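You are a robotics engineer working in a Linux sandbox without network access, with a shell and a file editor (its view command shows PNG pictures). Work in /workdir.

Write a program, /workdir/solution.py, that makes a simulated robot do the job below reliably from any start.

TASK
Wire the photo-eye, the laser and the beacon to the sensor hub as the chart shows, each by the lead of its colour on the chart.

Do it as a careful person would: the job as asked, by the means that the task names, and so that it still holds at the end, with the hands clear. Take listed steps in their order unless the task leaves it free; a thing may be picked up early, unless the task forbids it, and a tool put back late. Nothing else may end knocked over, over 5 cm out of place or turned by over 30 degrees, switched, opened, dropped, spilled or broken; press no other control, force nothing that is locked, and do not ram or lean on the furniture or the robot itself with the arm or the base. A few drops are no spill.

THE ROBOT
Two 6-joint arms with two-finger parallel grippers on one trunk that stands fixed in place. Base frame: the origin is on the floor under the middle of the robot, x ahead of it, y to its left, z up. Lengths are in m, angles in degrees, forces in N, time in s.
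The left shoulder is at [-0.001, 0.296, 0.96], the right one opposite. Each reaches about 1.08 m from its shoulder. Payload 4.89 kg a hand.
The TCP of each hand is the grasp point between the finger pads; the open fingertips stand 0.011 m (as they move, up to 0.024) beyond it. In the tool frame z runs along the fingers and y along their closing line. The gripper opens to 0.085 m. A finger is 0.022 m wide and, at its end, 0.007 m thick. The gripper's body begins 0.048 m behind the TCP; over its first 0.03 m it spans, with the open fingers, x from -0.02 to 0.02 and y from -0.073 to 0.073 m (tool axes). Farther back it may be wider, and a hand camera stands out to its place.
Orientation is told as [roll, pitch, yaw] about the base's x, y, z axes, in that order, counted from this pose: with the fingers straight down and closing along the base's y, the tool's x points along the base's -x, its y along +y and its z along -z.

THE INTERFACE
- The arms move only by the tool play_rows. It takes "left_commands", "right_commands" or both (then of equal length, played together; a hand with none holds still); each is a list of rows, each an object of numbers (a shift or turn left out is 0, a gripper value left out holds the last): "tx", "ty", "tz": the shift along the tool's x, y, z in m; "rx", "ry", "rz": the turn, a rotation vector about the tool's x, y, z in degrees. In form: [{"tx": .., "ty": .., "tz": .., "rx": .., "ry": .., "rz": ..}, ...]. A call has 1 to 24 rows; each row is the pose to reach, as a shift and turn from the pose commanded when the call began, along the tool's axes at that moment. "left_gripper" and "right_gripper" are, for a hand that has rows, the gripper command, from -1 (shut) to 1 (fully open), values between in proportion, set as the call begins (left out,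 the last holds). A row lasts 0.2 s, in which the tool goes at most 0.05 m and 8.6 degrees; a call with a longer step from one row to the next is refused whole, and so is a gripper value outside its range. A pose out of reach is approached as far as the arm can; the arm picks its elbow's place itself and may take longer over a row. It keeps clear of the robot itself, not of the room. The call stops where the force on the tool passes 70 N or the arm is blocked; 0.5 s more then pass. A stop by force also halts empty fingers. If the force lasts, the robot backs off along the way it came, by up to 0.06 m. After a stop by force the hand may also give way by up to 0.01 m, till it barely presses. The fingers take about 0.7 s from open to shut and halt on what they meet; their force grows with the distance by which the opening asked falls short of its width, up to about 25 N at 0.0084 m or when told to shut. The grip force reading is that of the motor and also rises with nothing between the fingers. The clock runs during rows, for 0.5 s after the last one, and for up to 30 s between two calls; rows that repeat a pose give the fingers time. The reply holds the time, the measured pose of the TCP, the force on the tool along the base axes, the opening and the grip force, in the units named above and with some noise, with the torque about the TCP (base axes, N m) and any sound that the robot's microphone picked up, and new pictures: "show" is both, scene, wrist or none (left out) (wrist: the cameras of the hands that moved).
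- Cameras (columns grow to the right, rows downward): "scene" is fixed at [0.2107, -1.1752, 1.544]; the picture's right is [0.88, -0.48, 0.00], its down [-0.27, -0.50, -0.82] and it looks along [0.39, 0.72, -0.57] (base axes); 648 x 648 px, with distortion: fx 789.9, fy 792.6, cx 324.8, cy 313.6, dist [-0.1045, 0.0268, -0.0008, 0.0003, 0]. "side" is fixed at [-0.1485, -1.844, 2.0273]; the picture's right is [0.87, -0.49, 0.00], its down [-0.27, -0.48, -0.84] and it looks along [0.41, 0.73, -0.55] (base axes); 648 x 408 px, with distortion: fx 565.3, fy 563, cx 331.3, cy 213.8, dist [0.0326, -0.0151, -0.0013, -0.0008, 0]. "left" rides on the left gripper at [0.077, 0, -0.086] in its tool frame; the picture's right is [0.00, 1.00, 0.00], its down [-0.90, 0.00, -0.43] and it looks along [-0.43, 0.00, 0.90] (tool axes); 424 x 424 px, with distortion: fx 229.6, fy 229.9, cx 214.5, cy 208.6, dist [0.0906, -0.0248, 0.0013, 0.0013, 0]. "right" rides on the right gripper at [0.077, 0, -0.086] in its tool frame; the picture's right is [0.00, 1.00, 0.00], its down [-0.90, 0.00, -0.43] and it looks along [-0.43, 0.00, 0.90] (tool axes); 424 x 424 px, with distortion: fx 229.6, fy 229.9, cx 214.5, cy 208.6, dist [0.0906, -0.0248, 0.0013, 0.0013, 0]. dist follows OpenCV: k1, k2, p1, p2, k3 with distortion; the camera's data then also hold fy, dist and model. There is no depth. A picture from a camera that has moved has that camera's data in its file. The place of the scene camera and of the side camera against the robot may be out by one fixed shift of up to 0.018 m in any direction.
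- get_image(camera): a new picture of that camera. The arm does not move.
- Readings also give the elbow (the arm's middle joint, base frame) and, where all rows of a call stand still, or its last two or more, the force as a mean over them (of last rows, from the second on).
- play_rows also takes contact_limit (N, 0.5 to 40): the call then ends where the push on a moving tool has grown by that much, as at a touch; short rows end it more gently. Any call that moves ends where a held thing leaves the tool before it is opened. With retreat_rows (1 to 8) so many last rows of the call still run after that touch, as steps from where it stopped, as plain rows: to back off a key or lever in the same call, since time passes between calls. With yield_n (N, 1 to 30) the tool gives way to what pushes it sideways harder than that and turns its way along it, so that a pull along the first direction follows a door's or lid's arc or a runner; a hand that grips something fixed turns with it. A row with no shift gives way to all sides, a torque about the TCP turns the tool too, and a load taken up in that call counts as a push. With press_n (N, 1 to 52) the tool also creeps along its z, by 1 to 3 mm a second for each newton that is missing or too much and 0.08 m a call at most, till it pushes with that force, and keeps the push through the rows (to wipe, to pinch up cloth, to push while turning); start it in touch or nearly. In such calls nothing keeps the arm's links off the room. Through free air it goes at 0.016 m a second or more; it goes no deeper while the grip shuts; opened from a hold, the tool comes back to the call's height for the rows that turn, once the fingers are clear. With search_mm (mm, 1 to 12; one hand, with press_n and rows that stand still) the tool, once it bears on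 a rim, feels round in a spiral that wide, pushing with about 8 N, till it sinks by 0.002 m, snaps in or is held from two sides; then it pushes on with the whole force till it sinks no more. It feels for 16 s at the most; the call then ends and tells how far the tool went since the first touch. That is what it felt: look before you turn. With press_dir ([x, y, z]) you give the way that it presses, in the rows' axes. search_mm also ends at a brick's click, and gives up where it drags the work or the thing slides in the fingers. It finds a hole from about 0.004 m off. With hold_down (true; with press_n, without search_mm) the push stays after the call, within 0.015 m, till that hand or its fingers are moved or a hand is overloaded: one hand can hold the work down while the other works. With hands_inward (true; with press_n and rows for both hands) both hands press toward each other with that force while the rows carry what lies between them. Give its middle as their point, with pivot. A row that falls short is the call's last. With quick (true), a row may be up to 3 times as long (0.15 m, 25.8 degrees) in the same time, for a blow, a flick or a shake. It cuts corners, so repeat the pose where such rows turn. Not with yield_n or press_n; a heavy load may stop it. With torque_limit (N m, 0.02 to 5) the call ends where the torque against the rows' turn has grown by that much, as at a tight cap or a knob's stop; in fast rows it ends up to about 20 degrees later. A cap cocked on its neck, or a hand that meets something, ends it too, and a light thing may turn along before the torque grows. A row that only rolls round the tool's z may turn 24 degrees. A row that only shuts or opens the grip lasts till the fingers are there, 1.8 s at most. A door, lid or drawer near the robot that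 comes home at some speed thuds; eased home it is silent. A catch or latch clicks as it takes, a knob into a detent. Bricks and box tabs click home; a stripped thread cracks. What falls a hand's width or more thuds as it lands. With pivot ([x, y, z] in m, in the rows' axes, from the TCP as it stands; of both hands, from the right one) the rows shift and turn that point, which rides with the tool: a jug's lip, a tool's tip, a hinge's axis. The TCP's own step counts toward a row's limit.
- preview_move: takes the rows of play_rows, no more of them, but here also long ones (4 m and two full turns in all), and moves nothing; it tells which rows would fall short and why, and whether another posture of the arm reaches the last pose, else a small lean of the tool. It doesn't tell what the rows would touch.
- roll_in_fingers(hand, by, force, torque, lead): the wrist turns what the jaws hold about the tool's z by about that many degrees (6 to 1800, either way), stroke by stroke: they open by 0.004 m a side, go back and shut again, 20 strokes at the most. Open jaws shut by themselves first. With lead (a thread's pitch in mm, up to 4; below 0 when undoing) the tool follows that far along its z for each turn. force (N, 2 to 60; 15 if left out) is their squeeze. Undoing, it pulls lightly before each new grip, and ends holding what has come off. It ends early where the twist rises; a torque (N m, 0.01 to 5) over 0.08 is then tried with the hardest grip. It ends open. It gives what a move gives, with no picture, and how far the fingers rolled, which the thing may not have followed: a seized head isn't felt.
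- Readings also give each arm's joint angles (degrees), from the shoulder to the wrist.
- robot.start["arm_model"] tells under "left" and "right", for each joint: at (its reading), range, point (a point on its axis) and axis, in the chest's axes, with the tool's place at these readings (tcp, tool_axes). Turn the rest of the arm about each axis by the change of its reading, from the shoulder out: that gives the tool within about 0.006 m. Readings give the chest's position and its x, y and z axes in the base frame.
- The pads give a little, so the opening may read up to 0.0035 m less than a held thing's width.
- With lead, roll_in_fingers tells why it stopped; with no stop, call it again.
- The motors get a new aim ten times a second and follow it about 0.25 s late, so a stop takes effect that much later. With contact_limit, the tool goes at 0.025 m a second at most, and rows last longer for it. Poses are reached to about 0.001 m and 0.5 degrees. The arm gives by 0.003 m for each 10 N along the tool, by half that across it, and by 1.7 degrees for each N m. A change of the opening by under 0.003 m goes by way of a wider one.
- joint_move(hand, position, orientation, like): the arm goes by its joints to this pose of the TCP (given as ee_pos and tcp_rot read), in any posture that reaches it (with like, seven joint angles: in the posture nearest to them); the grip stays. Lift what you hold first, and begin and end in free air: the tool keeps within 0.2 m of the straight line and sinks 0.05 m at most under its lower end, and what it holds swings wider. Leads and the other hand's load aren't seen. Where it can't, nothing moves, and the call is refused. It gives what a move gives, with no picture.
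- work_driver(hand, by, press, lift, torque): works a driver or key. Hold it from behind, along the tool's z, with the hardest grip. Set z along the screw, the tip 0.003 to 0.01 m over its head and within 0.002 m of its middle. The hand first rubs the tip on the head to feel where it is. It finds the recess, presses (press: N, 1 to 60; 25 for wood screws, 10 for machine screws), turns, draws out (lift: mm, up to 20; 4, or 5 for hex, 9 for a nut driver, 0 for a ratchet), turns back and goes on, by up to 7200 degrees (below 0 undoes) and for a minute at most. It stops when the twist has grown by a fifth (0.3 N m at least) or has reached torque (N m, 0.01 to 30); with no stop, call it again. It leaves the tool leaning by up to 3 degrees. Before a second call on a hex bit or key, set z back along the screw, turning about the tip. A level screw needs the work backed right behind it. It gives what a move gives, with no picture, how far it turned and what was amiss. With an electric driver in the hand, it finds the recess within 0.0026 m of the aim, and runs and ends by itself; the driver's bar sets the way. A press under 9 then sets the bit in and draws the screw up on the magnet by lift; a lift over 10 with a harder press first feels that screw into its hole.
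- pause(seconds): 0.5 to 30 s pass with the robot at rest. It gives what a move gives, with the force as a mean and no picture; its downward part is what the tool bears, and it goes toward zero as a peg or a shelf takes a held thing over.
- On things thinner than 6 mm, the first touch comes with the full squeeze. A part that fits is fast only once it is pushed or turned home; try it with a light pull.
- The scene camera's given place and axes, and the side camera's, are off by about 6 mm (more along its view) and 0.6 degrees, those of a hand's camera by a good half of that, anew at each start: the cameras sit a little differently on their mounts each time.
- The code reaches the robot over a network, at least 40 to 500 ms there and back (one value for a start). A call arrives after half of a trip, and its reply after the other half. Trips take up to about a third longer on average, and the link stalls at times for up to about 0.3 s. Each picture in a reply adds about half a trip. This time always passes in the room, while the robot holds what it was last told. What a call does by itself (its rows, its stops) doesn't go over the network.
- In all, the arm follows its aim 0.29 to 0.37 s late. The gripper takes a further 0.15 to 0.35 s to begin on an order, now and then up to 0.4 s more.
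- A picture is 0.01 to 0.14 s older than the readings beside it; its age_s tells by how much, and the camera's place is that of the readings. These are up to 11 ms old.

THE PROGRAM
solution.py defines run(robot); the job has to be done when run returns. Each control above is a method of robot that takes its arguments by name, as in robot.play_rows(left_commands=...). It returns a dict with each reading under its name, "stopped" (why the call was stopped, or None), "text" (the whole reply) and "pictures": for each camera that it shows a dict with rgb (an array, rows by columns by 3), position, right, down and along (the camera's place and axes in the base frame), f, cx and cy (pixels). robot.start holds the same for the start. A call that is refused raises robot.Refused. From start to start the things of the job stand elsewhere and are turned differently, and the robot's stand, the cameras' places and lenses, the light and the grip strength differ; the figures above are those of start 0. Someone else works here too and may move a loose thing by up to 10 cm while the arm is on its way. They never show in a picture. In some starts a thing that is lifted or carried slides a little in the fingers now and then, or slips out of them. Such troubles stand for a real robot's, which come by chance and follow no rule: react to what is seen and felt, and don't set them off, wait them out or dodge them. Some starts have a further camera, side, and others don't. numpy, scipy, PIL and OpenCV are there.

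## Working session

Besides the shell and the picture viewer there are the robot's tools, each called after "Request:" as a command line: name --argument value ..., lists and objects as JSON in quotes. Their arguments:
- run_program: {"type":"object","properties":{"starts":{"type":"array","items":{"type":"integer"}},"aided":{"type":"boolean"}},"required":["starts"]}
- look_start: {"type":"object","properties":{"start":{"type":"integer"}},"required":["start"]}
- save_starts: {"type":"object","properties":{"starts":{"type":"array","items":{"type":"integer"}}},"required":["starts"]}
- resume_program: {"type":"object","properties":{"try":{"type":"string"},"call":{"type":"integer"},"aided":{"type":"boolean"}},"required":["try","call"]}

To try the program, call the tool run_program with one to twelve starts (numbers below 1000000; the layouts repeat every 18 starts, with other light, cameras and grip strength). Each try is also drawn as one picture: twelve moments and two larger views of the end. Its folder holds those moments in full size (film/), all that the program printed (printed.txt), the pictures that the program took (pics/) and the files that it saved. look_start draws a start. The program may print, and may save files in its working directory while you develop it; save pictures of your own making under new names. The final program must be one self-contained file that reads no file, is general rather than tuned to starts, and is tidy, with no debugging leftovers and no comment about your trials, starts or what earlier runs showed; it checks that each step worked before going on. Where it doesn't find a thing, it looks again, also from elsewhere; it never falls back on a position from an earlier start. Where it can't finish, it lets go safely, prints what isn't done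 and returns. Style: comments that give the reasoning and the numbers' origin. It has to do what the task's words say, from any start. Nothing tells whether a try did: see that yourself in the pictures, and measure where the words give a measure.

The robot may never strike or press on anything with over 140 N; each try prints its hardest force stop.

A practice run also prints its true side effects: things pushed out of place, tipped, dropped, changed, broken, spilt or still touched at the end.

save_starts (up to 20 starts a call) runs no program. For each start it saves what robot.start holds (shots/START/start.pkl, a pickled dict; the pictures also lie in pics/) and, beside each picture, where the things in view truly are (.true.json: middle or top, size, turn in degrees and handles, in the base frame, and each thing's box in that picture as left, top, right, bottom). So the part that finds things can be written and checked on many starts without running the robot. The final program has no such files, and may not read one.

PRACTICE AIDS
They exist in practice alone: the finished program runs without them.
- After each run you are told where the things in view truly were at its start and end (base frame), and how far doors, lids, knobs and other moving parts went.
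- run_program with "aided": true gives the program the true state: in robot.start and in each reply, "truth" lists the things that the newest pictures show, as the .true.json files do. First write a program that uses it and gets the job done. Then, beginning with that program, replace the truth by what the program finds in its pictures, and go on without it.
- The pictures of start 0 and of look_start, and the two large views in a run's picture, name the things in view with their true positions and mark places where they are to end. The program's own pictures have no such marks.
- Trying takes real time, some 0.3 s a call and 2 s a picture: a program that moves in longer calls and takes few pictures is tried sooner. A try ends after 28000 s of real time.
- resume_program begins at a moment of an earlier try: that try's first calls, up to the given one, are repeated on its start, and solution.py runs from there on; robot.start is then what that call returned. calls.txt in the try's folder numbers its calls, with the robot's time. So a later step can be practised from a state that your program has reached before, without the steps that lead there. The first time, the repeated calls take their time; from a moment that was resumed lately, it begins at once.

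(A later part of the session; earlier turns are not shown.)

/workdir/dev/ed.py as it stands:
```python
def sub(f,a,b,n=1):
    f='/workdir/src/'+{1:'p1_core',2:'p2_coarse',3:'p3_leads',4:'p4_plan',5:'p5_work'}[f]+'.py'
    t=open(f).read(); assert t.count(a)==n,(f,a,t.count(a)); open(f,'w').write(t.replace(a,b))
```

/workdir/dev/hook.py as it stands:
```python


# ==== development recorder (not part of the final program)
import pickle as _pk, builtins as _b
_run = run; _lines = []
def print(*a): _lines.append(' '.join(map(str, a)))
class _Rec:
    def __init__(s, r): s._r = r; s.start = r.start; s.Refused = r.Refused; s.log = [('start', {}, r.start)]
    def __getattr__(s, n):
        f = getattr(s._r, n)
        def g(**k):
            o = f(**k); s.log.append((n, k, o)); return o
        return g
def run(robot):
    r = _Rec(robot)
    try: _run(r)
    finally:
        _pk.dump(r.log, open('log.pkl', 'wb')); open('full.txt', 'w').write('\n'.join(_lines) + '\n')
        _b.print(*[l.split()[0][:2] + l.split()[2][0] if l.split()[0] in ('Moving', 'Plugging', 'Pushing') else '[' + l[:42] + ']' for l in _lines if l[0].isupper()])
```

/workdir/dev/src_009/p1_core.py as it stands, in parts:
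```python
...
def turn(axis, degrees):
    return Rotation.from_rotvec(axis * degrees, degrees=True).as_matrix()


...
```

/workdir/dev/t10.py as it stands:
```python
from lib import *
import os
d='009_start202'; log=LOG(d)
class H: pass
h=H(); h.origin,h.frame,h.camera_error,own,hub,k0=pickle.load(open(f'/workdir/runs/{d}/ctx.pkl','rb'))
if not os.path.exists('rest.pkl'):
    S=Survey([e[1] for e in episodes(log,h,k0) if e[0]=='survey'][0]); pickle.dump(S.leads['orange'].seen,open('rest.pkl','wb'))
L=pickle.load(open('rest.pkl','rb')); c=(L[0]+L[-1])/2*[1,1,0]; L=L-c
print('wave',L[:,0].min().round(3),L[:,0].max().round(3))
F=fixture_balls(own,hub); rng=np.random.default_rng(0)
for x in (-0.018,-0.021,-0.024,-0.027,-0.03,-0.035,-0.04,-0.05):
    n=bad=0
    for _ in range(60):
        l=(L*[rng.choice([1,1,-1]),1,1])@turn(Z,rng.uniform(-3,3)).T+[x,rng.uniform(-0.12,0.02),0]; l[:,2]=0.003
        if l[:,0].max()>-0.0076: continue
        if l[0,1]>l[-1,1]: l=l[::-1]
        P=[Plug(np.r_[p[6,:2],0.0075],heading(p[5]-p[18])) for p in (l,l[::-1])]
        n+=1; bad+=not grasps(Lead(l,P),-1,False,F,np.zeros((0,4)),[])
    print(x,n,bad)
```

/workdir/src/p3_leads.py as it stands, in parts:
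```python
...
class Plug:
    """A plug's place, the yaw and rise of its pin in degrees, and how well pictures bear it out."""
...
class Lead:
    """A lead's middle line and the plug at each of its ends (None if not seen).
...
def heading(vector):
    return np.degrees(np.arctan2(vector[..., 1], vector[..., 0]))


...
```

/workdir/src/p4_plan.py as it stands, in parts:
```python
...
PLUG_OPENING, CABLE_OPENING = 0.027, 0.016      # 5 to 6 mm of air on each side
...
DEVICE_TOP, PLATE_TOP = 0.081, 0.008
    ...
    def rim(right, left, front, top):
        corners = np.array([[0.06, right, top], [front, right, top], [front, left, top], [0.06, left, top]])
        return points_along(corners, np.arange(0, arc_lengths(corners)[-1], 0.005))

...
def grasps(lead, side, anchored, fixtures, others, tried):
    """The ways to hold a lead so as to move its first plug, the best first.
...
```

```bash
cd /workdir/dev && python - <<'EOF'
from ed import sub
sub(4,"""    cost += (3 if anchored else 0.5)""","""    cost += (6 if anchored else 0.5)""")
sub(4,"""    \"\"\"Balls along the upper edges of the devices and of their plate; 3 mm allow for errors.\"\"\"
""","""    \"\"\"Balls along the upper edges of what stands on the bench; their 3 mm allow for errors.\"\"\"
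""")
sub(4,"""             rim(min(own.values()) - 0.055, max(own.values()) + 0.05, -0.005, PLATE_TOP - 0.003)]
""","""             # A touch does the plate no harm, so its balls lie within its edge.
             rim(min(own.values()) - 0.052, max(own.values()) + 0.047, -0.002, PLATE_TOP - 0.003)]
    rims += [rim(*box) for box in NEIGHBOURS]
""")
sub(4,"""FRONT_X = -0.09 ""","""# The mould and its wing nuts, on the bench to the right: right and left y, front x, and top.
NEIGHBOURS = ((-0.78, -0.53, -0.005, 0.05), (-0.77, -0.63, -0.075, 0.022))
FRONT_X = -0.09 """)
sub(4,"""    for arc, place, way, opening in spots:
""","""    # Between a lead and the plate the fingers may need to do with 3 mm less air on each side.
    for (arc, place, way, width), tight in itertools.product(spots, (0, 0.006)):
        opening = width - tight
""")
sub(4,"""        cost = arc + 4 * place[2] + 0.2 * sum(np.linalg.norm(place - other) < 0.03 for other in tried)
        if opening == PLUG_OPENING and soft < 0.002:""","""        cost = arc + 4 * place[2] + 12 * tight
        cost += 0.2 * sum(np.linalg.norm(place - other) < 0.03 for other in tried)
        if width == PLUG_OPENING and soft < 0.002:""")
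EOF
python t10.py
```

```text
wave -0.011 0.015
-0.018 8 7
-0.021 17 6
-0.024 58 18
-0.027 60 6
-0.03 60 4
-0.035 60 2
-0.04 60 0
-0.05 60 0
```

```bash
cd /workdir/dev && cat >> t10.py <<'EOF'
im=np.zeros((1300,800,3),np.uint8); k=0
def px(p,k): return (int((0.35-p[1])*1000),int((0.02-p[0])*1000)+100*k)
while k<12:
    x=rng.uniform(-0.036,-0.023)
    l=(L*[rng.choice([1,1,-1]),1,1])@turn(Z,rng.uniform(-3,3)).T+[x,rng.uniform(-0.12,0.02),0]; l[:,2]=0.003
    if l[:,0].max()>-0.0076: continue
    if l[0,1]>l[-1,1]: l=l[::-1]
    P=[Plug(np.r_[p[6,:2],0.0075],heading(p[5]-p[18])) for p in (l,l[::-1])]
    if grasps(Lead(l,P),-1,False,F,np.zeros((0,4)),[]): continue
    for b in F:
        if b[0]<0.02: cv2.circle(im,px(b,k),2,(255,255,255) if b[2]>0.05 else (100,100,100),-1)
    for p in l: cv2.circle(im,px(p,k),2,(255,128,0),-1)
    for p in P: cv2.circle(im,px(p.place,k),7,(255,128,0),-1)
    k+=1
vsheet([im[:600],im[600:1200]],2)
EOF
python t10.py >/dev/null
```

```text
(no output)
```

View /workdir/view/a.png

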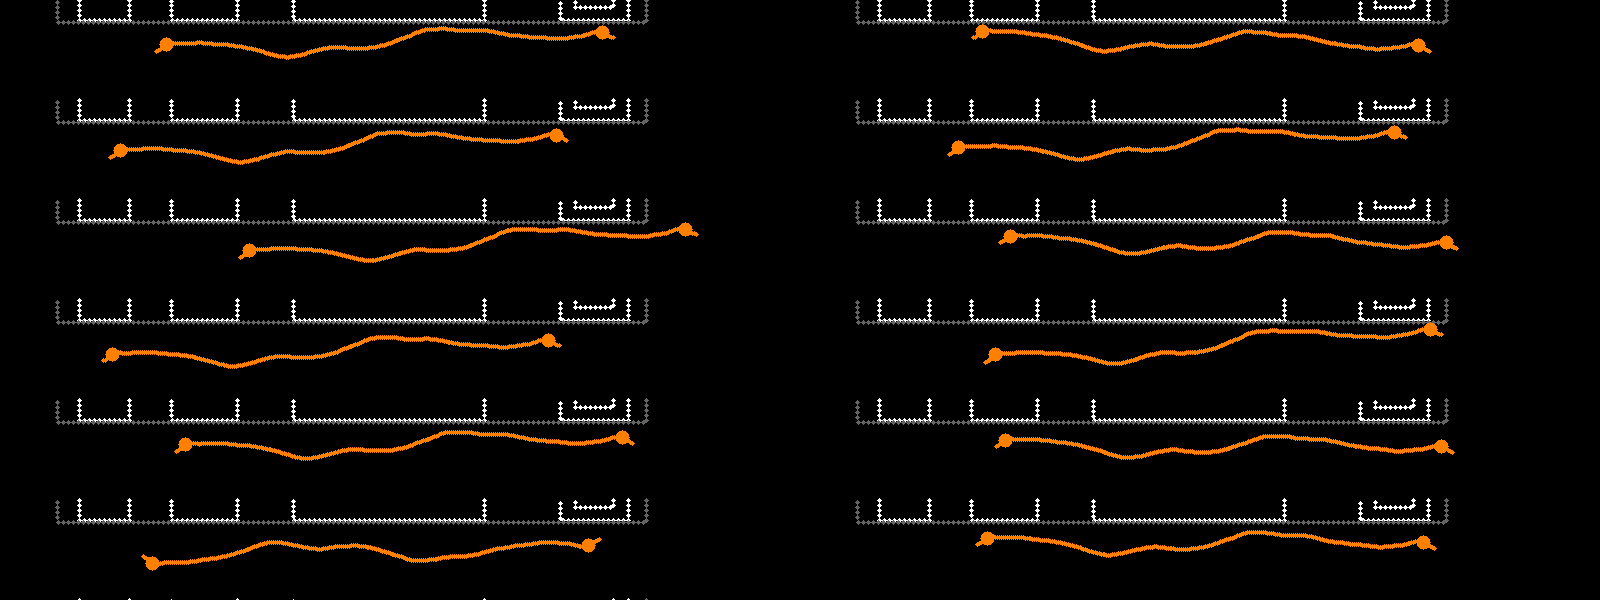

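```bash
cd /workdir && cat build.sh && wc -l src/*.py && cat src/p1_core.py
```

```text
#!/bin/sh
cd /workdir
python - "$@" <<'PY'
import glob,sys
t='\n\n\n'.join(open(f).read().strip('\n') for f in sorted(glob.glob('src/p*.py')))+'\n'
if 'final' not in sys.argv: t+=open('dev/hook.py').read()
open('solution.py','w').write(t); compile(t,'solution.py','exec')
PY
  190 src/p1_core.py
  262 src/p2_coarse.py
  239 src/p3_leads.py
  154 src/p4_plan.py
  271 src/p5_work.py
 1116 total
import itertools
from collections import Counter, namedtuple

import cv2
import numpy as np
from scipy import ndimage
from scipy.optimize import least_squares
from scipy.sparse import coo_matrix
from scipy.sparse.csgraph import connected_components, dijkstra
from scipy.spatial import cKDTree
from scipy.spatial.transform import Rotation

X, Y, Z = np.eye(3)

# The hand, from the robot's description.
FULL_OPENING = 0.085
CAMERA_ON_TOOL = np.array([0.077, 0.0, -0.086])
CAMERA_TILT = 25.5      # degrees between the fingers and the hand camera's axis
FINGER_TIP = 0.024      # how far the nearly shut fingers reach beyond the TCP
CLEAR_ROWS = 228        # the open fingers cover no row of a hand picture above this one


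class GiveUp(Exception):
    """The job cannot be carried on; the text says why."""


def unit(v):
    return v / np.linalg.norm(v, axis=-1, keepdims=True)


def turn(axis, degrees):
    return Rotation.from_rotvec(axis * degrees, degrees=True).as_matrix()


def tool_axes(yaw=0.0, pitch=0.0, roll=0.0):
    """The tool's axes as columns. At zero the fingers point down and the camera looks ahead."""
    return turn(Z, yaw) @ turn(Y, pitch) @ turn(X, roll) @ np.diag([-1.0, 1.0, -1.0])


class View:
    """A hand camera's picture, with the camera's place and axes (rows: right, down, along)."""

    def __init__(self, rgb, lens, dist, place, axes):
        self.rgb, self.lens, self.dist, self.place, self.axes = rgb, lens, dist, place, axes

    def remounted(self, error):
        """The same picture with the camera shifted (m) and turned (rad) along its own axes."""
        axes = Rotation.from_rotvec(error[3:]).as_matrix().T @ self.axes
        return View(self.rgb, self.lens, self.dist, self.place + error[:3] @ self.axes, axes)

    def project(self, points):
        """Pixels of points; those far outside the field of view get a pixel off the picture."""
        q = (points - self.place) @ self.axes.T
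        depth = np.maximum(q[..., 2], 1e-6)
        x, y = np.clip(q[..., 0] / depth, -1.3, 1.3), np.clip(q[..., 1] / depth, -1.3, 1.3)
        k1, k2, p1, p2, k3 = self.dist
        r = x * x + y * y
        gain = 1 + r * (k1 + r * (k2 + r * k3))
        u = x * gain + 2 * p1 * x * y + p2 * (r + 2 * x * x)
        v = y * gain + 2 * p2 * x * y + p1 * (r + 2 * y * y)
        return np.stack([u, v], -1) * np.diag(self.lens)[:2] + self.lens[:2, 2]

    def rays(self, pixels):
        flat = cv2.undistortPoints(np.reshape(pixels, (-1, 1, 2)).astype(float), self.lens, self.dist)
        return unit(np.c_[flat[:, 0], np.ones(len(flat))] @ self.axes)

    def sample(self, image, points, outside=0):
        """The image's values at a sheet of points."""
        pixels = self.project(points).astype(np.float32)
        return cv2.remap(image, pixels, None, cv2.INTER_LINEAR, borderValue=(outside,) * 4)


class Hand:
    """One arm. Its poses are told in a work frame, which at first is the base frame."""

    def __init__(self, robot, side):
        self.robot, self.side, self.reply = robot, side, robot.start
        self.origin, self.frame = np.zeros(3), np.eye(3)
        self.camera_error = np.zeros(6)

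    def reading(self, name):
        return np.array(self.reply[f"{self.side}_{name}"])

    @property
    def place(self):
        return (self.reading("ee_pos") - self.origin) @ self.frame

    @property
    def axes(self):
        roll, pitch, yaw = self.reading("tcp_rot")
        return self.frame.T @ tool_axes(yaw, pitch, roll)

    @property
    def opening(self):
        return float(self.reading("opening"))

    @property
    def yaw(self):
        closing = self.axes[:, 1]
        return np.degrees(np.arctan2(-closing[0], closing[1]))

    def move_frame(self, origin, yaw):
        self.origin, self.frame = self.origin + self.frame @ origin, self.frame @ turn(Z, yaw)

    def play(self, rows, opening=None, **options):
        """Plays rows of [shift, turn] in the tool's axes; tells whether they ran to their end."""
        names = ("tx", "ty", "tz", "rx", "ry", "rz")
        options[self.side + "_commands"] = [dict(zip(names, map(float, row))) for row in rows]
        if opening is not None:
            options[self.side + "_gripper"] = 2 * opening / FULL_OPENING - 1
        self.reply = self.robot.play_rows(**options)
        return not self.reply["stopped"]

    def move(self, *places, axes=None, step=0.04, rest=1, opening=None, **options):
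        """Goes through the places, turning to axes on the last leg; tells whether it got there."""
        path = [(self.place, self.axes)]
        for leg, place in enumerate(places, 1):
            start, start_axes = path[-1]
            spin = lean = np.zeros(3)
            if axes is not None and leg == len(places):
                # The wrist cannot pass a yaw of 180 degrees, so yaw goes by way of zero.
                spin = Z * (np.degrees(np.arctan2(-axes[0, 1], axes[1, 1])) - self.yaw)
                lean = Rotation.from_matrix((turn(spin, 1) @ start_axes).T @ axes).as_rotvec(True)
            # 7.5 degrees a row stays under the limit of 8.6.
            count = 1 + int(max(np.linalg.norm(place - start) / step,
                                np.hypot(spin[2], np.linalg.norm(lean)) / 7.5))
            for part in np.arange(1, count + 1) / count:
                path.append((start + part * (place - start),
                             turn(spin, part) @ start_axes @ turn(lean, part)))
        path += [path[-1]] * rest
        # A call takes 24 rows, and 20 of them turn the tool by well under half a turn.
        for first in range(0, len(path) - 1, 20):
            start, start_axes = path[first]
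            rows = [np.r_[(place - start) @ start_axes,
                          Rotation.from_matrix(start_axes.T @ now).as_rotvec(True)]
                    for place, now in path[first + 1:first + 21]]
            if not self.play(rows, opening, **options):
                return False
            opening = None
        return True

    def settle(self, place, axes):
        """Takes out the millimetre by which a move may miss its pose."""
        for _ in range(2):
            if np.linalg.norm(place - self.place) > 0.0007:
                self.move(place, axes=axes)

    def grip(self, opening):
        """Sets the fingers; they need up to 0.75 s to begin and 0.7 s for their whole way."""
        self.play(np.zeros((4, 6)), opening)

    def look(self):
        picture = self.robot.get_image(camera=self.side)["pictures"][self.side]
        lens = np.array([[picture["f"], 0, picture["cx"]],
                         [0, picture.get("fy", picture["f"]), picture["cy"]], [0, 0, 1]])
        axes = np.array([picture["right"], picture["down"], picture["along"]]) @ self.frame
        view = View(np.ascontiguousarray(picture["rgb"]), lens,
                    np.array(picture.get("dist", np.zeros(5)), float),
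                    (np.array(picture["position"]) - self.origin) @ self.frame, axes)
        return view.remounted(self.camera_error)

    def look_from(self, place, down, yaw=0.0):
        """A picture from this place, the camera's axis so many degrees under the horizon."""
        axes = tool_axes(yaw, down + CAMERA_TILT - 90)
        # Two rows of rest, since a picture is up to 0.14 s older than its readings.
        if not self.move(np.array(place) - axes @ CAMERA_ON_TOOL, axes=axes, rest=2,
                         opening=FULL_OPENING):
            raise GiveUp("the arm was stopped on its way to a viewpoint: " + self.reply["stopped"])
        return self.look()


def meet(places, rays):
    """The point nearest to all the rays, and by how much the worst one misses it."""
    across = np.eye(3) - rays[:, :, None] * rays[:, None, :]
    point = np.linalg.lstsq(across.sum(0), np.einsum("nij,nj->i", across, places), rcond=None)[0]
    return point, np.linalg.norm(np.einsum("nij,nj->ni", across, point - places), axis=1).max()


def sheet(corner, across, down, columns, rows, pitch):
    """A flat grid of points, as the pixels of a straightened picture."""
    return corner + pitch * (np.arange(columns)[None, :, None] * across
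                             + np.arange(rows)[:, None, None] * down)


def blobs(mask, smallest):
    """The masks of the connected patches that have at least so many pixels."""
    count, labels, stats, _ = cv2.connectedComponentsWithStats(mask.astype(np.uint8))
    return [labels == k for k in range(1, count) if stats[k, cv2.CC_STAT_AREA] >= smallest]
```

```bash
cd /workdir && cat src/p4_plan.py
```

```text
# ---------------------------------------------------------------- room for the gripper

# The upright gripper as boxes that reach upward without end, measured in pictures of it: height
# over the fingertips, half length, half width, and the part of the opening that adds to the width.
GRIPPER = ((0.000, 0.011, 0.008, 0.5), (0.012, 0.011, 0.011, 0.5), (0.024, 0.012, 0.014, 0.5),
           (0.042, 0.014, 0.032, 0.5), (0.056, 0.020, 0.050, 0.5), (0.090, 0.100, 0.030, 0),
           (0.100, 0.043, 0.043, 0))
PLUG_OPENING, CABLE_OPENING = 0.027, 0.016      # 5 to 6 mm of air on each side
HALF_WIDTHS = {"photo-eye": 0.025, "laser": 0.033, "beacon": 0.034}
DEVICE_TOP, PLATE_TOP = 0.081, 0.008
# The mould and its wing nuts, on the bench to the right: right and left y, front x, and top.
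NEIGHBOURS = ((-0.78, -0.53, -0.005, 0.05), (-0.77, -0.63, -0.075, 0.022))
FRONT_X = -0.09         # from here outward the gripper is clear of the devices at any yaw
FREE_BENCH = np.array([[-0.30, -0.80], [0.0, 0.32]])    # corners, 3 cm inside the bench's edges


def fixture_balls(own, hub):
    """Balls along the upper edges of what stands on the bench; their 3 mm allow for errors."""
    def rim(right, left, front, top):
        corners = np.array([[0.06, right, top], [front, right, top], [front, left, top], [0.06, left, top]])
        return points_along(corners, np.arange(0, arc_lengths(corners)[-1], 0.005))

    row = [y for y, _ in hub]
    rims = [rim(y - HALF_WIDTHS[name], y + HALF_WIDTHS[name], 0, DEVICE_TOP) for name, y in own.items()]
    rims += [rim(min(row) - 0.028, max(row) + 0.028, 0, DEVICE_TOP),
             rim(own["beacon"] - 0.019, own["beacon"] + 0.019, 0.013, 0.125),
             # A touch does the plate no harm, so its balls lie within its edge.
             rim(min(own.values()) - 0.052, max(own.values()) + 0.047, -0.002, PLATE_TOP - 0.003)]
    rims += [rim(*box) for box in NEIGHBOURS]
    points = np.vstack(rims)
    return np.c_[points, np.full(len(points), 0.003)]


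def clearance(tips, yaws, opening, balls):
    """For each place of the fingertips and yaw, the room between the gripper and the balls."""
    offset = np.float32(balls[:, :3]) - np.float32(np.reshape(tips, (-1, 1, 3)))
    cos, sin = (np.float32(part(np.radians(yaws))).reshape(-1, 1) for part in (np.cos, np.sin))
    along = abs(offset[..., 0] * cos + offset[..., 1] * sin)
    across = abs(offset[..., 1] * cos - offset[..., 0] * sin)
    squares = np.min([np.maximum(low - offset[..., 2], 0) ** 2 + np.maximum(along - length, 0) ** 2
                      + np.maximum(across - width - part * opening, 0) ** 2
                      for low, length, width, part in GRIPPER], axis=0)
    return np.min(np.sqrt(squares) - balls[:, 3], axis=1, initial=1)


def tips_for(place):
    """Where the fingertips go to take something at this place: 0.01 m under it, or to the bench."""
    return place - min(place[2], 0.01) * Z


def turns_well(yaw, side):
    """Whether a plug at this yaw reaches its socket (side: 1 the left one, -1 the right one) with
    no loop in its cable, and within the range of the wrist."""
    return abs(side * yaw - 45) < 90


def ready(lead, side, obstacles):
    """Whether the lead's first plug lies flat, well turned, and with room for the fingers."""
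    plug = lead.plugs[0]
    if not plug or plug.place[2] > 0.012 or abs(plug.rise) > 14 or not turns_well(plug.yaw, side):
        return False
    obstacles = np.vstack([obstacles, np.c_[lead.line, np.full(len(lead.line), CABLE_RADIUS)][lead.arc > 0.1]])
    return clearance(tips_for(plug.place), plug.yaw, PLUG_OPENING, obstacles)[0] > 0.002


Grasp = namedtuple("Grasp", "cost arc place yaw end_yaw opening")


def grasps(lead, side, anchored, fixtures, others, tried):
    """The ways to hold a lead so as to move its first plug, the best first.

    anchored tells that the other plug is in its socket; tried are the places of earlier grasps.
    Costs are in metres of cable between the fingers and that plug.
    """
    length = lead.arc[-1]
    spots = [(arc, plug.place, sign * plug.axis, PLUG_OPENING)
             for plug, arc, sign in zip(lead.plugs, (BODY_HALF, length - BODY_HALF), (1, -1))
             if plug and plug.place[2] < SOCKET_HEIGHT - 0.01]
    # On the cable the fingers keep off the boots, and 0.12 m off a plug that is in its socket.
    margins = np.maximum([0.05, 0.12 if anchored else 0.05], np.add(lead.unseen, 0.015))
    for arc in np.arange(margins[0], length - margins[1], 0.006):
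        ahead, place, behind = points_along(lead.line, arc + np.array([-0.012, 0, 0.012]))
        spots.append((arc, place, unit(ahead - behind), CABLE_OPENING))
    found = []
    # Between a lead and the plate the fingers may need to do with 3 mm less air on each side.
    for (arc, place, way, width), tight in itertools.product(spots, (0, 0.006)):
        opening = width - tight
        hard, soft, raised = (clearance(tips_for(place), heading(way), opening, balls)[0]
                              for balls in (fixtures, others, others[others[:, 2] > 0.005]))
        if hard < 0.001 or abs(way[2]) > 0.5:
            continue
        cost = arc + 4 * place[2] + 12 * tight
        cost += 0.2 * sum(np.linalg.norm(place - other) < 0.03 for other in tried)
        if width == PLUG_OPENING and soft < 0.002:
            # A plug's middle is higher than a flat cable, so fingers that land on one still hold.
            cost, soft = cost + 0.06, raised
        # The piece in the hand is to end along the rail, the plug to this side. Of the two ways
        # to hold it, one keeps the yaw within 90 degrees throughout.
        spin = (side * 90 - heading(way) + 180) % 360 - 180
        end_yaw = np.copysign(90, spin)
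        cost += 20 * max(0.004 - hard, 0) + 100 * max(0.002 - soft, 0)
        found.append(Grasp(cost, arc, place, end_yaw - spin, end_yaw, opening))
    return sorted(found, key=lambda grasp: grasp.cost)


def trail(line, arc, route, spin):
    """Where the line's beginning goes when it is held at this arc and drawn along each route.

    The 0.06 m next to the fingers move and turn with them; beyond that each link only follows
    the one before it. Gives the links' ends, from the hand outward.
    """
    count = max(round(arc / 0.02), 1)
    start = points_along(line, np.linspace(arc, 0, count + 1))[:, :2] @ [1, 1j]
    nodes = np.tile(start[:, None], route.shape[1])
    for place, turned in zip(route, spin):
        nodes[:4] = place + (start[:4, None] - start[0]) * np.exp(1j * np.radians(turned))
        for k in range(4, count + 1):
            nodes[k] = nodes[k - 1] + arc / count * np.exp(1j * np.angle(nodes[k] - nodes[k - 1]))
    return np.stack([nodes.real, nodes.imag, 0 * nodes.real], -1)


def free_spot(lead, grasp, side, anchored, fixtures, others):
    """Where to carry this grasp so that the lead's first plug lies free, and what that costs."""
    goals = (np.arange(-0.255, -0.1, 0.03)[:, None] + 1j * np.arange(-0.5, 0.28, 0.03)).ravel()
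    start, via = complex(*grasp.place[:2]), complex(min(grasp.place[0], FRONT_X), grasp.place[1])
    parts = np.linspace(0, 1, 25)[1:]
    route = np.vstack([start + np.outer(parts[3::4], via - start + 0 * goals),
                       via + np.outer(parts, goals - via)])
    spin, rest = np.r_[np.zeros(6), (grasp.end_yaw - grasp.yaw) * parts], lead.arc[-1] - grasp.arc
    nodes = trail(lead.line, grasp.arc, route, spin)
    axis = unit(nodes[-1] - nodes[-2])
    room = clearance(nodes[-1] - BODY_HALF * axis, heading(axis), PLUG_OPENING, np.vstack([fixtures, others]))
    # The farther the plug trails behind the hand, the more room its forecast needs.
    cost = 15 * np.maximum(0.03 + 0.1 * grasp.arc - room, 0) + ~turns_well(heading(axis), side)
    # A short way is best, and one that does not draw this lead across another.
    crosses = (abs(route[6:, :, None] - others[:, :2] @ [1, 1j]) < 0.01).any((0, 2))
    # From a socket the cable springs back, unless it is laid in its bow, 0.17 m from the faces.
    aim = complex(-0.17, lead.line[-1, 1] + side * (rest - 0.13)) if anchored else via
    cost += (6 if anchored else 0.5) * abs(goals - aim) + 0.1 * crosses
    landing = np.c_[goals.real, goals.imag, np.zeros(len(goals))]
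    cost += 10 * np.maximum(0.01 - clearance(landing, grasp.end_yaw, PLUG_OPENING, others), 0)
    # A long piece that is pushed end on swings to where nobody can foretell.
    for end, length in ((0, grasp.arc), (-1, 0 if anchored else rest)):
        way = np.exp(1j * np.radians(heading(lead.line[end] - grasp.place)))
        cost += 5 * max(length - 0.06, 0) * np.maximum(((goals - via) / way).real, 0)
    if anchored:
        # The cable stays slack between the hand and the socket.
        cost[abs(goals - complex(*lead.line[-1, :2])) > 0.85 * rest - 0.02] = np.inf
    else:
        nodes = np.vstack([nodes, trail(lead.line[::-1], rest, route, spin)])
    outside = np.maximum(FREE_BENCH[0] - nodes[..., :2], nodes[..., :2] - FREE_BENCH[1])
    cost += 10 * outside.max((0, 2), initial=0)
    goal = goals[np.argmin(cost)]
    return np.array([goal.real, goal.imag]), cost.min()
```

```bash
cd /workdir && cat src/p5_work.py
```

```text
# ---------------------------------------------------------------- handling
# Heights are those of the TCP. The fingertips pass 0.11 m over the bench when empty, and 0.08 m
# over it with a lead: the wired ones stand about 0.05 m high.

TRAVEL, CARRY = 0.11 + FINGER_TIP, 0.08 + FINGER_TIP
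BEFORE_SOCKET = -0.043      # a held plug's x with its pin 0.01 m off the face
PLUG_HELD, CABLE_HELD = 0.0147, 0.0045      # the opening as it reads, since the pads give a little


def at_height(place, height):
    return np.r_[place[:2], height]


def off_the_rail(place):
    """The nearest place at carrying height where the hand may turn."""
    return np.array([min(place[0], FRONT_X), place[1], CARRY])


def surveys(hand):
    """Surveys from ever more viewpoints, by turns near the rail and far from it: first along the
    rail, then over the bench to its right, then from places that take in its front edge."""
    views = []
    for far_first, back, ys in ((0, 0, (0.27, 0.12, -0.03, -0.18, -0.33)), (1, 0, (-0.5, -0.66)),
                                (1, 0.06, (0.3, 0.15, 0, -0.15, -0.3))):
        stops = [((-0.34 - back, y, 0.36), 46) if (k + far_first) % 2 else ((-0.15 - back, y, 0.36), 70)
                 for k, y in enumerate(ys)]
        if abs(hand.place[1] - ys[-1]) < abs(hand.place[1] - ys[0]):
            stops.reverse()
        views = views + [hand.look_from(*stop) for stop in stops]
        yield Survey(views)


def hover(hand, place, yaw, opening):
    """A picture from over a grasp; the camera then lies in the upright plane through the lead."""
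    if not hand.move(at_height(place, TRAVEL), axes=tool_axes(yaw), opening=opening, rest=2):
        raise GiveUp("the arm was stopped on its way to a lead: " + hand.reply["stopped"])
    return hand.look()


def let_go(hand, opening=PLUG_OPENING):
    hand.grip(opening)
    hand.move(at_height(hand.place, TRAVEL), step=0.02, rest=0)


def take(hand, place, yaw, opening, widths):
    """Comes down on what lies at the place and shuts on it, which is to have one of these widths.
    If that fails it goes up again."""
    axes, tips = tool_axes(yaw), tips_for(place)
    hand.move(at_height(place, TRAVEL), axes=axes, rest=0)
    if hand.move(tips + (FINGER_TIP + 0.012) * Z, axes=axes, step=0.02, contact_limit=6):
        # The bench is felt for, as a cable is only 5 mm thick; then the fingers come off it again.
        hand.move(tips + (FINGER_TIP - 0.004) * Z, axes=axes, step=0.002, rest=0, contact_limit=5)
        if hand.place[2] - FINGER_TIP < place[2] - 0.001:
            hand.move(hand.place + 0.0007 * Z, opening=0, rest=4)
            if any(abs(hand.opening - width) < 0.003 for width in widths):
                return True
    print(f"The grasp failed, with the fingers {hand.opening:.4f} m open at {hand.place.round(3)}.")
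    let_go(hand, opening)
    return False


def set_down(hand, place, yaw):
    """Lowers what the hand holds to the bench at this place and leaves it there."""
    hand.move(at_height(place, FINGER_TIP + 0.003), axes=tool_axes(yaw), step=0.01, contact_limit=5)
    let_go(hand)


def shift(hand, colour, grasp, stops, anchor):
    """Lifts the lead at the grasp, draws it away from the rail and by way of the stops, and lays
    it down at the last of them. anchor is its other plug, if that is in a socket."""
    across, along = direction(grasp.yaw + 90), direction(grasp.yaw)
    view = hover(hand, grasp.place, grasp.yaw, grasp.opening)
    strip = sheet(grasp.place - 0.015 * across - 0.006 * along, across, along, 61, 25, 0.0005)
    profile = np.nan_to_num(view.sample(open_hand_shares(view, colour), strip)).mean(0)
    aside = 0.0005 * (np.flatnonzero(profile >= profile.max() / 2).mean() - 30)
    if profile.max() < 0.3 or abs(aside) > 0.004:
        print(f"The {colour} lead is not where it was seen.")
        return
    if not take(hand, grasp.place + aside * across, grasp.yaw, grasp.opening, (CABLE_HELD, PLUG_HELD)):
        return
    low = hand.place + 0.012 * Z
    # Lifting takes up to 0.01 m of cable, which a lead that runs straight from its socket lacks.
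    slack = 0.025 * direction(heading(anchor.place - low)) if anchor else 0
    way = [off_the_rail(low + slack)] + [at_height(stop, CARRY) for stop in stops]
    # The lead comes down along the last 0.05 m of its way, and so is laid out and not heaped.
    last = way[-1] - way[-2]
    way[-1] = way[-1] - last * min(0.05 / max(np.linalg.norm(last), 1e-6), 1)
    # A lead slides with about 1 N; 4 N tell that it is caught, well before a plug gives at 8.5 N.
    if hand.move(low, *way, axes=tool_axes(grasp.end_yaw), step=0.02, rest=0, contact_limit=4):
        set_down(hand, stops[-1], grasp.end_yaw)
    else:
        print(f"Drawing the {colour} lead ended early: {hand.reply['stopped'][:90]}", hand.place.round(3))
        set_down(hand, hand.place, hand.yaw)


def push_home(hand):
    """Pushes the held plug straight in, and tells whether it holds there."""
    # The pin slides in with 9 N, or with twice that if it rubs. The fingers stay 3 mm off the face.
    hand.move(np.r_[-0.014, hand.place[1:]], axes=tool_axes(), step=0.0015, rest=0, contact_limit=20)
    print("   push", hand.place.round(4), hand.reply.get("heard"))
    if "snap" in str(hand.reply.get("heard")):
        return True
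    # Without the snap a light pull tells: a plug that is home bears 8.5 N.
    return hand.place[0] > HOME_X - 0.004 and not hand.move(
        hand.place - 0.006 * X, step=0.0005, rest=0, contact_limit=3)


def plug_in(hand, colour, plug, y, trailing):
    """Takes a plug that lies on the bench to the socket at y. trailing tells that the lead's other
    end is loose, and to the right."""
    view = hover(hand, plug.place, plug.yaw, PLUG_OPENING)
    lying = Plug(at_height(plug.place, PLUG_RADIUS), plug.yaw)
    seen = fit_plug([view], [open_hand_shares(view, colour)], lying)
    print("   hover", (seen.place - plug.place).round(4), round(seen.yaw - plug.yaw), round(seen.match, 2))
    if (seen.match < LEAST_MATCH or np.linalg.norm(seen.place - lying.place) > 0.005
            or seen.axis @ lying.axis < 0.97):
        print(f"The {colour} plug is not where it was seen.")
        return
    if not take(hand, seen.place, seen.yaw, PLUG_OPENING, [PLUG_HELD]):
        return
    # The plug was taken on the bench, so it rises to the socket just as far as the hand does.
    before = np.array([BEFORE_SOCKET, y, hand.place[2] + SOCKET_HEIGHT - PLUG_RADIUS])
    # A bent lead that slides over the bench straightens, and its end swings off the front edge.
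    # So it is drawn along straight till its end is in place, and bent only on the way back.
    past = np.array([-0.12, y + 0.08, CARRY])
    if (hand.move(at_height(seen.place, CARRY), off_the_rail(seen.place), step=0.025, rest=0)
            and (not trailing or hand.move(past, axes=tool_axes(90), step=0.025, rest=0))
            and hand.move(np.array([FRONT_X, y, CARRY]), axes=tool_axes(), step=0.025, rest=0)
            and hand.move(at_height(before, CARRY), axes=tool_axes(), step=0.025, rest=0)
            and hand.move(before, axes=tool_axes(), step=0.02, rest=2, contact_limit=6)):
        hand.settle(before, tool_axes())
        if push_home(hand):
            let_go(hand)
            return
        hand.move(before, step=0.005)
    if hand.opening < PLUG_HELD - 0.005:
        print(f"The {colour} plug slipped out of the fingers.")
        let_go(hand)
        return
    # The plug may have slid in the fingers. On the bench it can be seen and taken anew; a loose
    # lead is laid outside the bows of the wired ones.
    print(f"The {colour} plug did not go in.")
    place = np.array([-0.24, min(hand.place[1] + 0.08, 0.26)]) if trailing else seen.place
    yaw = 90 if trailing else seen.yaw
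    hand.move(at_height(hand.place, CARRY), off_the_rail(hand.place), off_the_rail(place),
              axes=tool_axes(yaw), step=0.025, rest=0)
    hand.move(at_height(place, CARRY), step=0.025, rest=0)
    set_down(hand, place, yaw)


def press_again(hand, plug, y):
    """Takes a plug that has come a little way out of the socket at y, and pushes it home."""
    place = np.array([plug.place[0], y, SOCKET_HEIGHT + 0.007])
    hover(hand, place, 0, PLUG_OPENING)
    if take(hand, place, 0, PLUG_OPENING, [PLUG_HELD]):
        push_home(hand)
        let_go(hand)


# ---------------------------------------------------------------- the job

# A lead that is left lying before the rail ends up under the wired ones, and snags them when it
# is drawn out. So the second and the third wait on the free strip of bench to the right, with
# their right plugs at these places; the third lies beyond the reach of the second's loose end.
LANES = (None, np.array([-0.25, -0.65]), np.array([-0.145, -0.76]))


class Job:
    """Looks, does the one handling that is due, and looks again, until all plugs are seen home."""

    def __init__(self, hand):
        self.hand, self.undone = hand, list(DEVICES)
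        self.wires, self.fixtures = [], None
        self.depths = {}            # by socket: its plug's x in the first survey after the push
        self.tried, self.laid_aside = [], Counter()

    def is_home(self, y, plug):
        """A survey has a plug's x to 2 mm, and a change of it to 0.4 mm."""
        if plug and plug.place[0] > HOME_X - 0.0035:
            return plug.place[0] > self.depths.setdefault(y, plug.place[0]) - 0.001
        return False

    def due(self, survey):
        """The wire whose lead is to be handled, and the end to be plugged in (0 left, 1 right;
        None to lay the lead aside). None if all plugs are home."""
        plugs = [[survey.plug_in(colour, y) for y in ys] for _, colour, ys in self.wires]
        home = [list(map(self.is_home, ys, pair)) for (_, _, ys), pair in zip(self.wires, plugs)]
        print(round(self.hand.reply["time"]), len(survey.views), *[f"{c[0]}:{arc_lengths(l.seen)[-1]:.3f}{'' if l.whole else '!'}" if l else "-" for c, l in survey.leads.items()],
              *[f"{p.place[0] * 1000:.1f}" for pair in plugs for p in pair if p])
        self.undone = [device for (device, _, _), pair in zip(self.wires, home) if not all(pair)]
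        if not self.undone:
            return None
        first = [all(pair) for pair in home].index(False)
        for later in range(first + 1, len(self.wires)):
            lead = survey.leads[self.wires[later][1]]
            # A lead's loose end comes to lie 0.1 m to the right of its right socket.
            in_the_way = lead and lead.line[:, 1].max() > self.wires[first][2][1] - 0.1
            if in_the_way and not any(plugs[later]) and self.laid_aside[later] < 6:
                return later, None
        return first, home[first].index(False)

    def clear(self, survey, colour, lead, side, anchor=None, lane=None):
        """Lays the lead's first plug free, or in the lane if the lead can be held near that plug.
        Tells whether there was any way to hold it."""
        others, anchored = survey.balls(but=colour), anchor is not None
        options = grasps(lead, side, anchored, self.fixtures, others, self.tried)[:12]
        if not options:
            return False
        grasp = options[0]
        if lane is not None and grasp.arc < 0.07:
            stops = np.array([lane[0], grasp.place[1] - 0.08]), lane + [0, grasp.arc]
        else:
            spots = [free_spot(lead, option, side, anchored, self.fixtures, others) for option in options]
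            best = np.argmin([option.cost + cost for option, (_, cost) in zip(options, spots)])
            grasp, stops = options[best], spots[best][:1]
        print(f"Moving the {colour} lead, held {grasp.arc:.2f} m from its plug.", grasp.place.round(3), round(grasp.yaw), round(grasp.cost, 2), stops[-1].round(3))
        self.tried.append(grasp.place)
        shift(self.hand, colour, grasp, stops, anchor)
        return True

    def handle(self, survey, index, end):
        _, colour, ys = self.wires[index]
        lead = survey.leads[colour]
        if end is None:
            self.laid_aside[index] += 1
            self.clear(survey, colour, lead.from_end(np.argmin(lead.line[[0, -1], 1])), -1, lane=LANES[index])
            return
        self.depths.pop(ys[end], None)
        loose, other = survey.plug_in(colour, ys[end]), survey.plug_in(colour, ys[1 - end])
        if loose:
            print(f"Pushing a {colour} plug home again.")
            press_again(self.hand, loose, ys[end])
            return
        if not lead:
            raise GiveUp(f"the {colour} lead was not found")
        # The left plug goes to the left socket, so that the lead hangs in an open bow.
        side, ends = (1, -1)[end], lead.line[[0, -1]]
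        lead = lead.from_end(np.argmax(np.linalg.norm(ends - other.place, axis=1) if other else ends[:, 1]))
        if ready(lead, side, np.vstack([self.fixtures, survey.balls(but=colour)])):
            print(f"Plugging the {colour} lead in at y = {ys[end]:.3f}.", lead.plugs[0].place.round(3), round(lead.plugs[0].yaw))
            plug_in(self.hand, colour, lead.plugs[0], ys[end], not other)
        elif not self.clear(survey, colour, lead, side, other):
            raise GiveUp(f"the fingers have no room at the {colour} lead")

    def do(self):
        own, hub = find_sockets(self.hand)
        self.fixtures = fixture_balls(own, hub)
        self.wires = [(device, colour, sorted((own[device], y), reverse=True))
                      for device, (colour, y) in read_chart(self.hand, hub).items()]
        # The job takes about nine handlings when nothing goes wrong.
        for _ in range(24):
            for survey in surveys(self.hand):
                due = self.due(survey)
                if due is None:
                    return
                lead = survey.leads[self.wires[due[0]][1]]
                if lead and lead.whole:
                    break
            self.handle(survey, *due)
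        raise GiveUp("too many attempts failed")


def run(robot):
    job = Job(Hand(robot, "right"))
    try:
        # The right arm reaches everything; the left one waits before its own shoulder.
        Hand(robot, "left").move(np.array([0.42, 0.33, 1.08]), rest=0)
        job.do()
        print("All three devices are wired.")
    except (GiveUp, robot.Refused) as reason:
        print(f"Not wired: {', '.join(job.undone)}; {reason}.")
```

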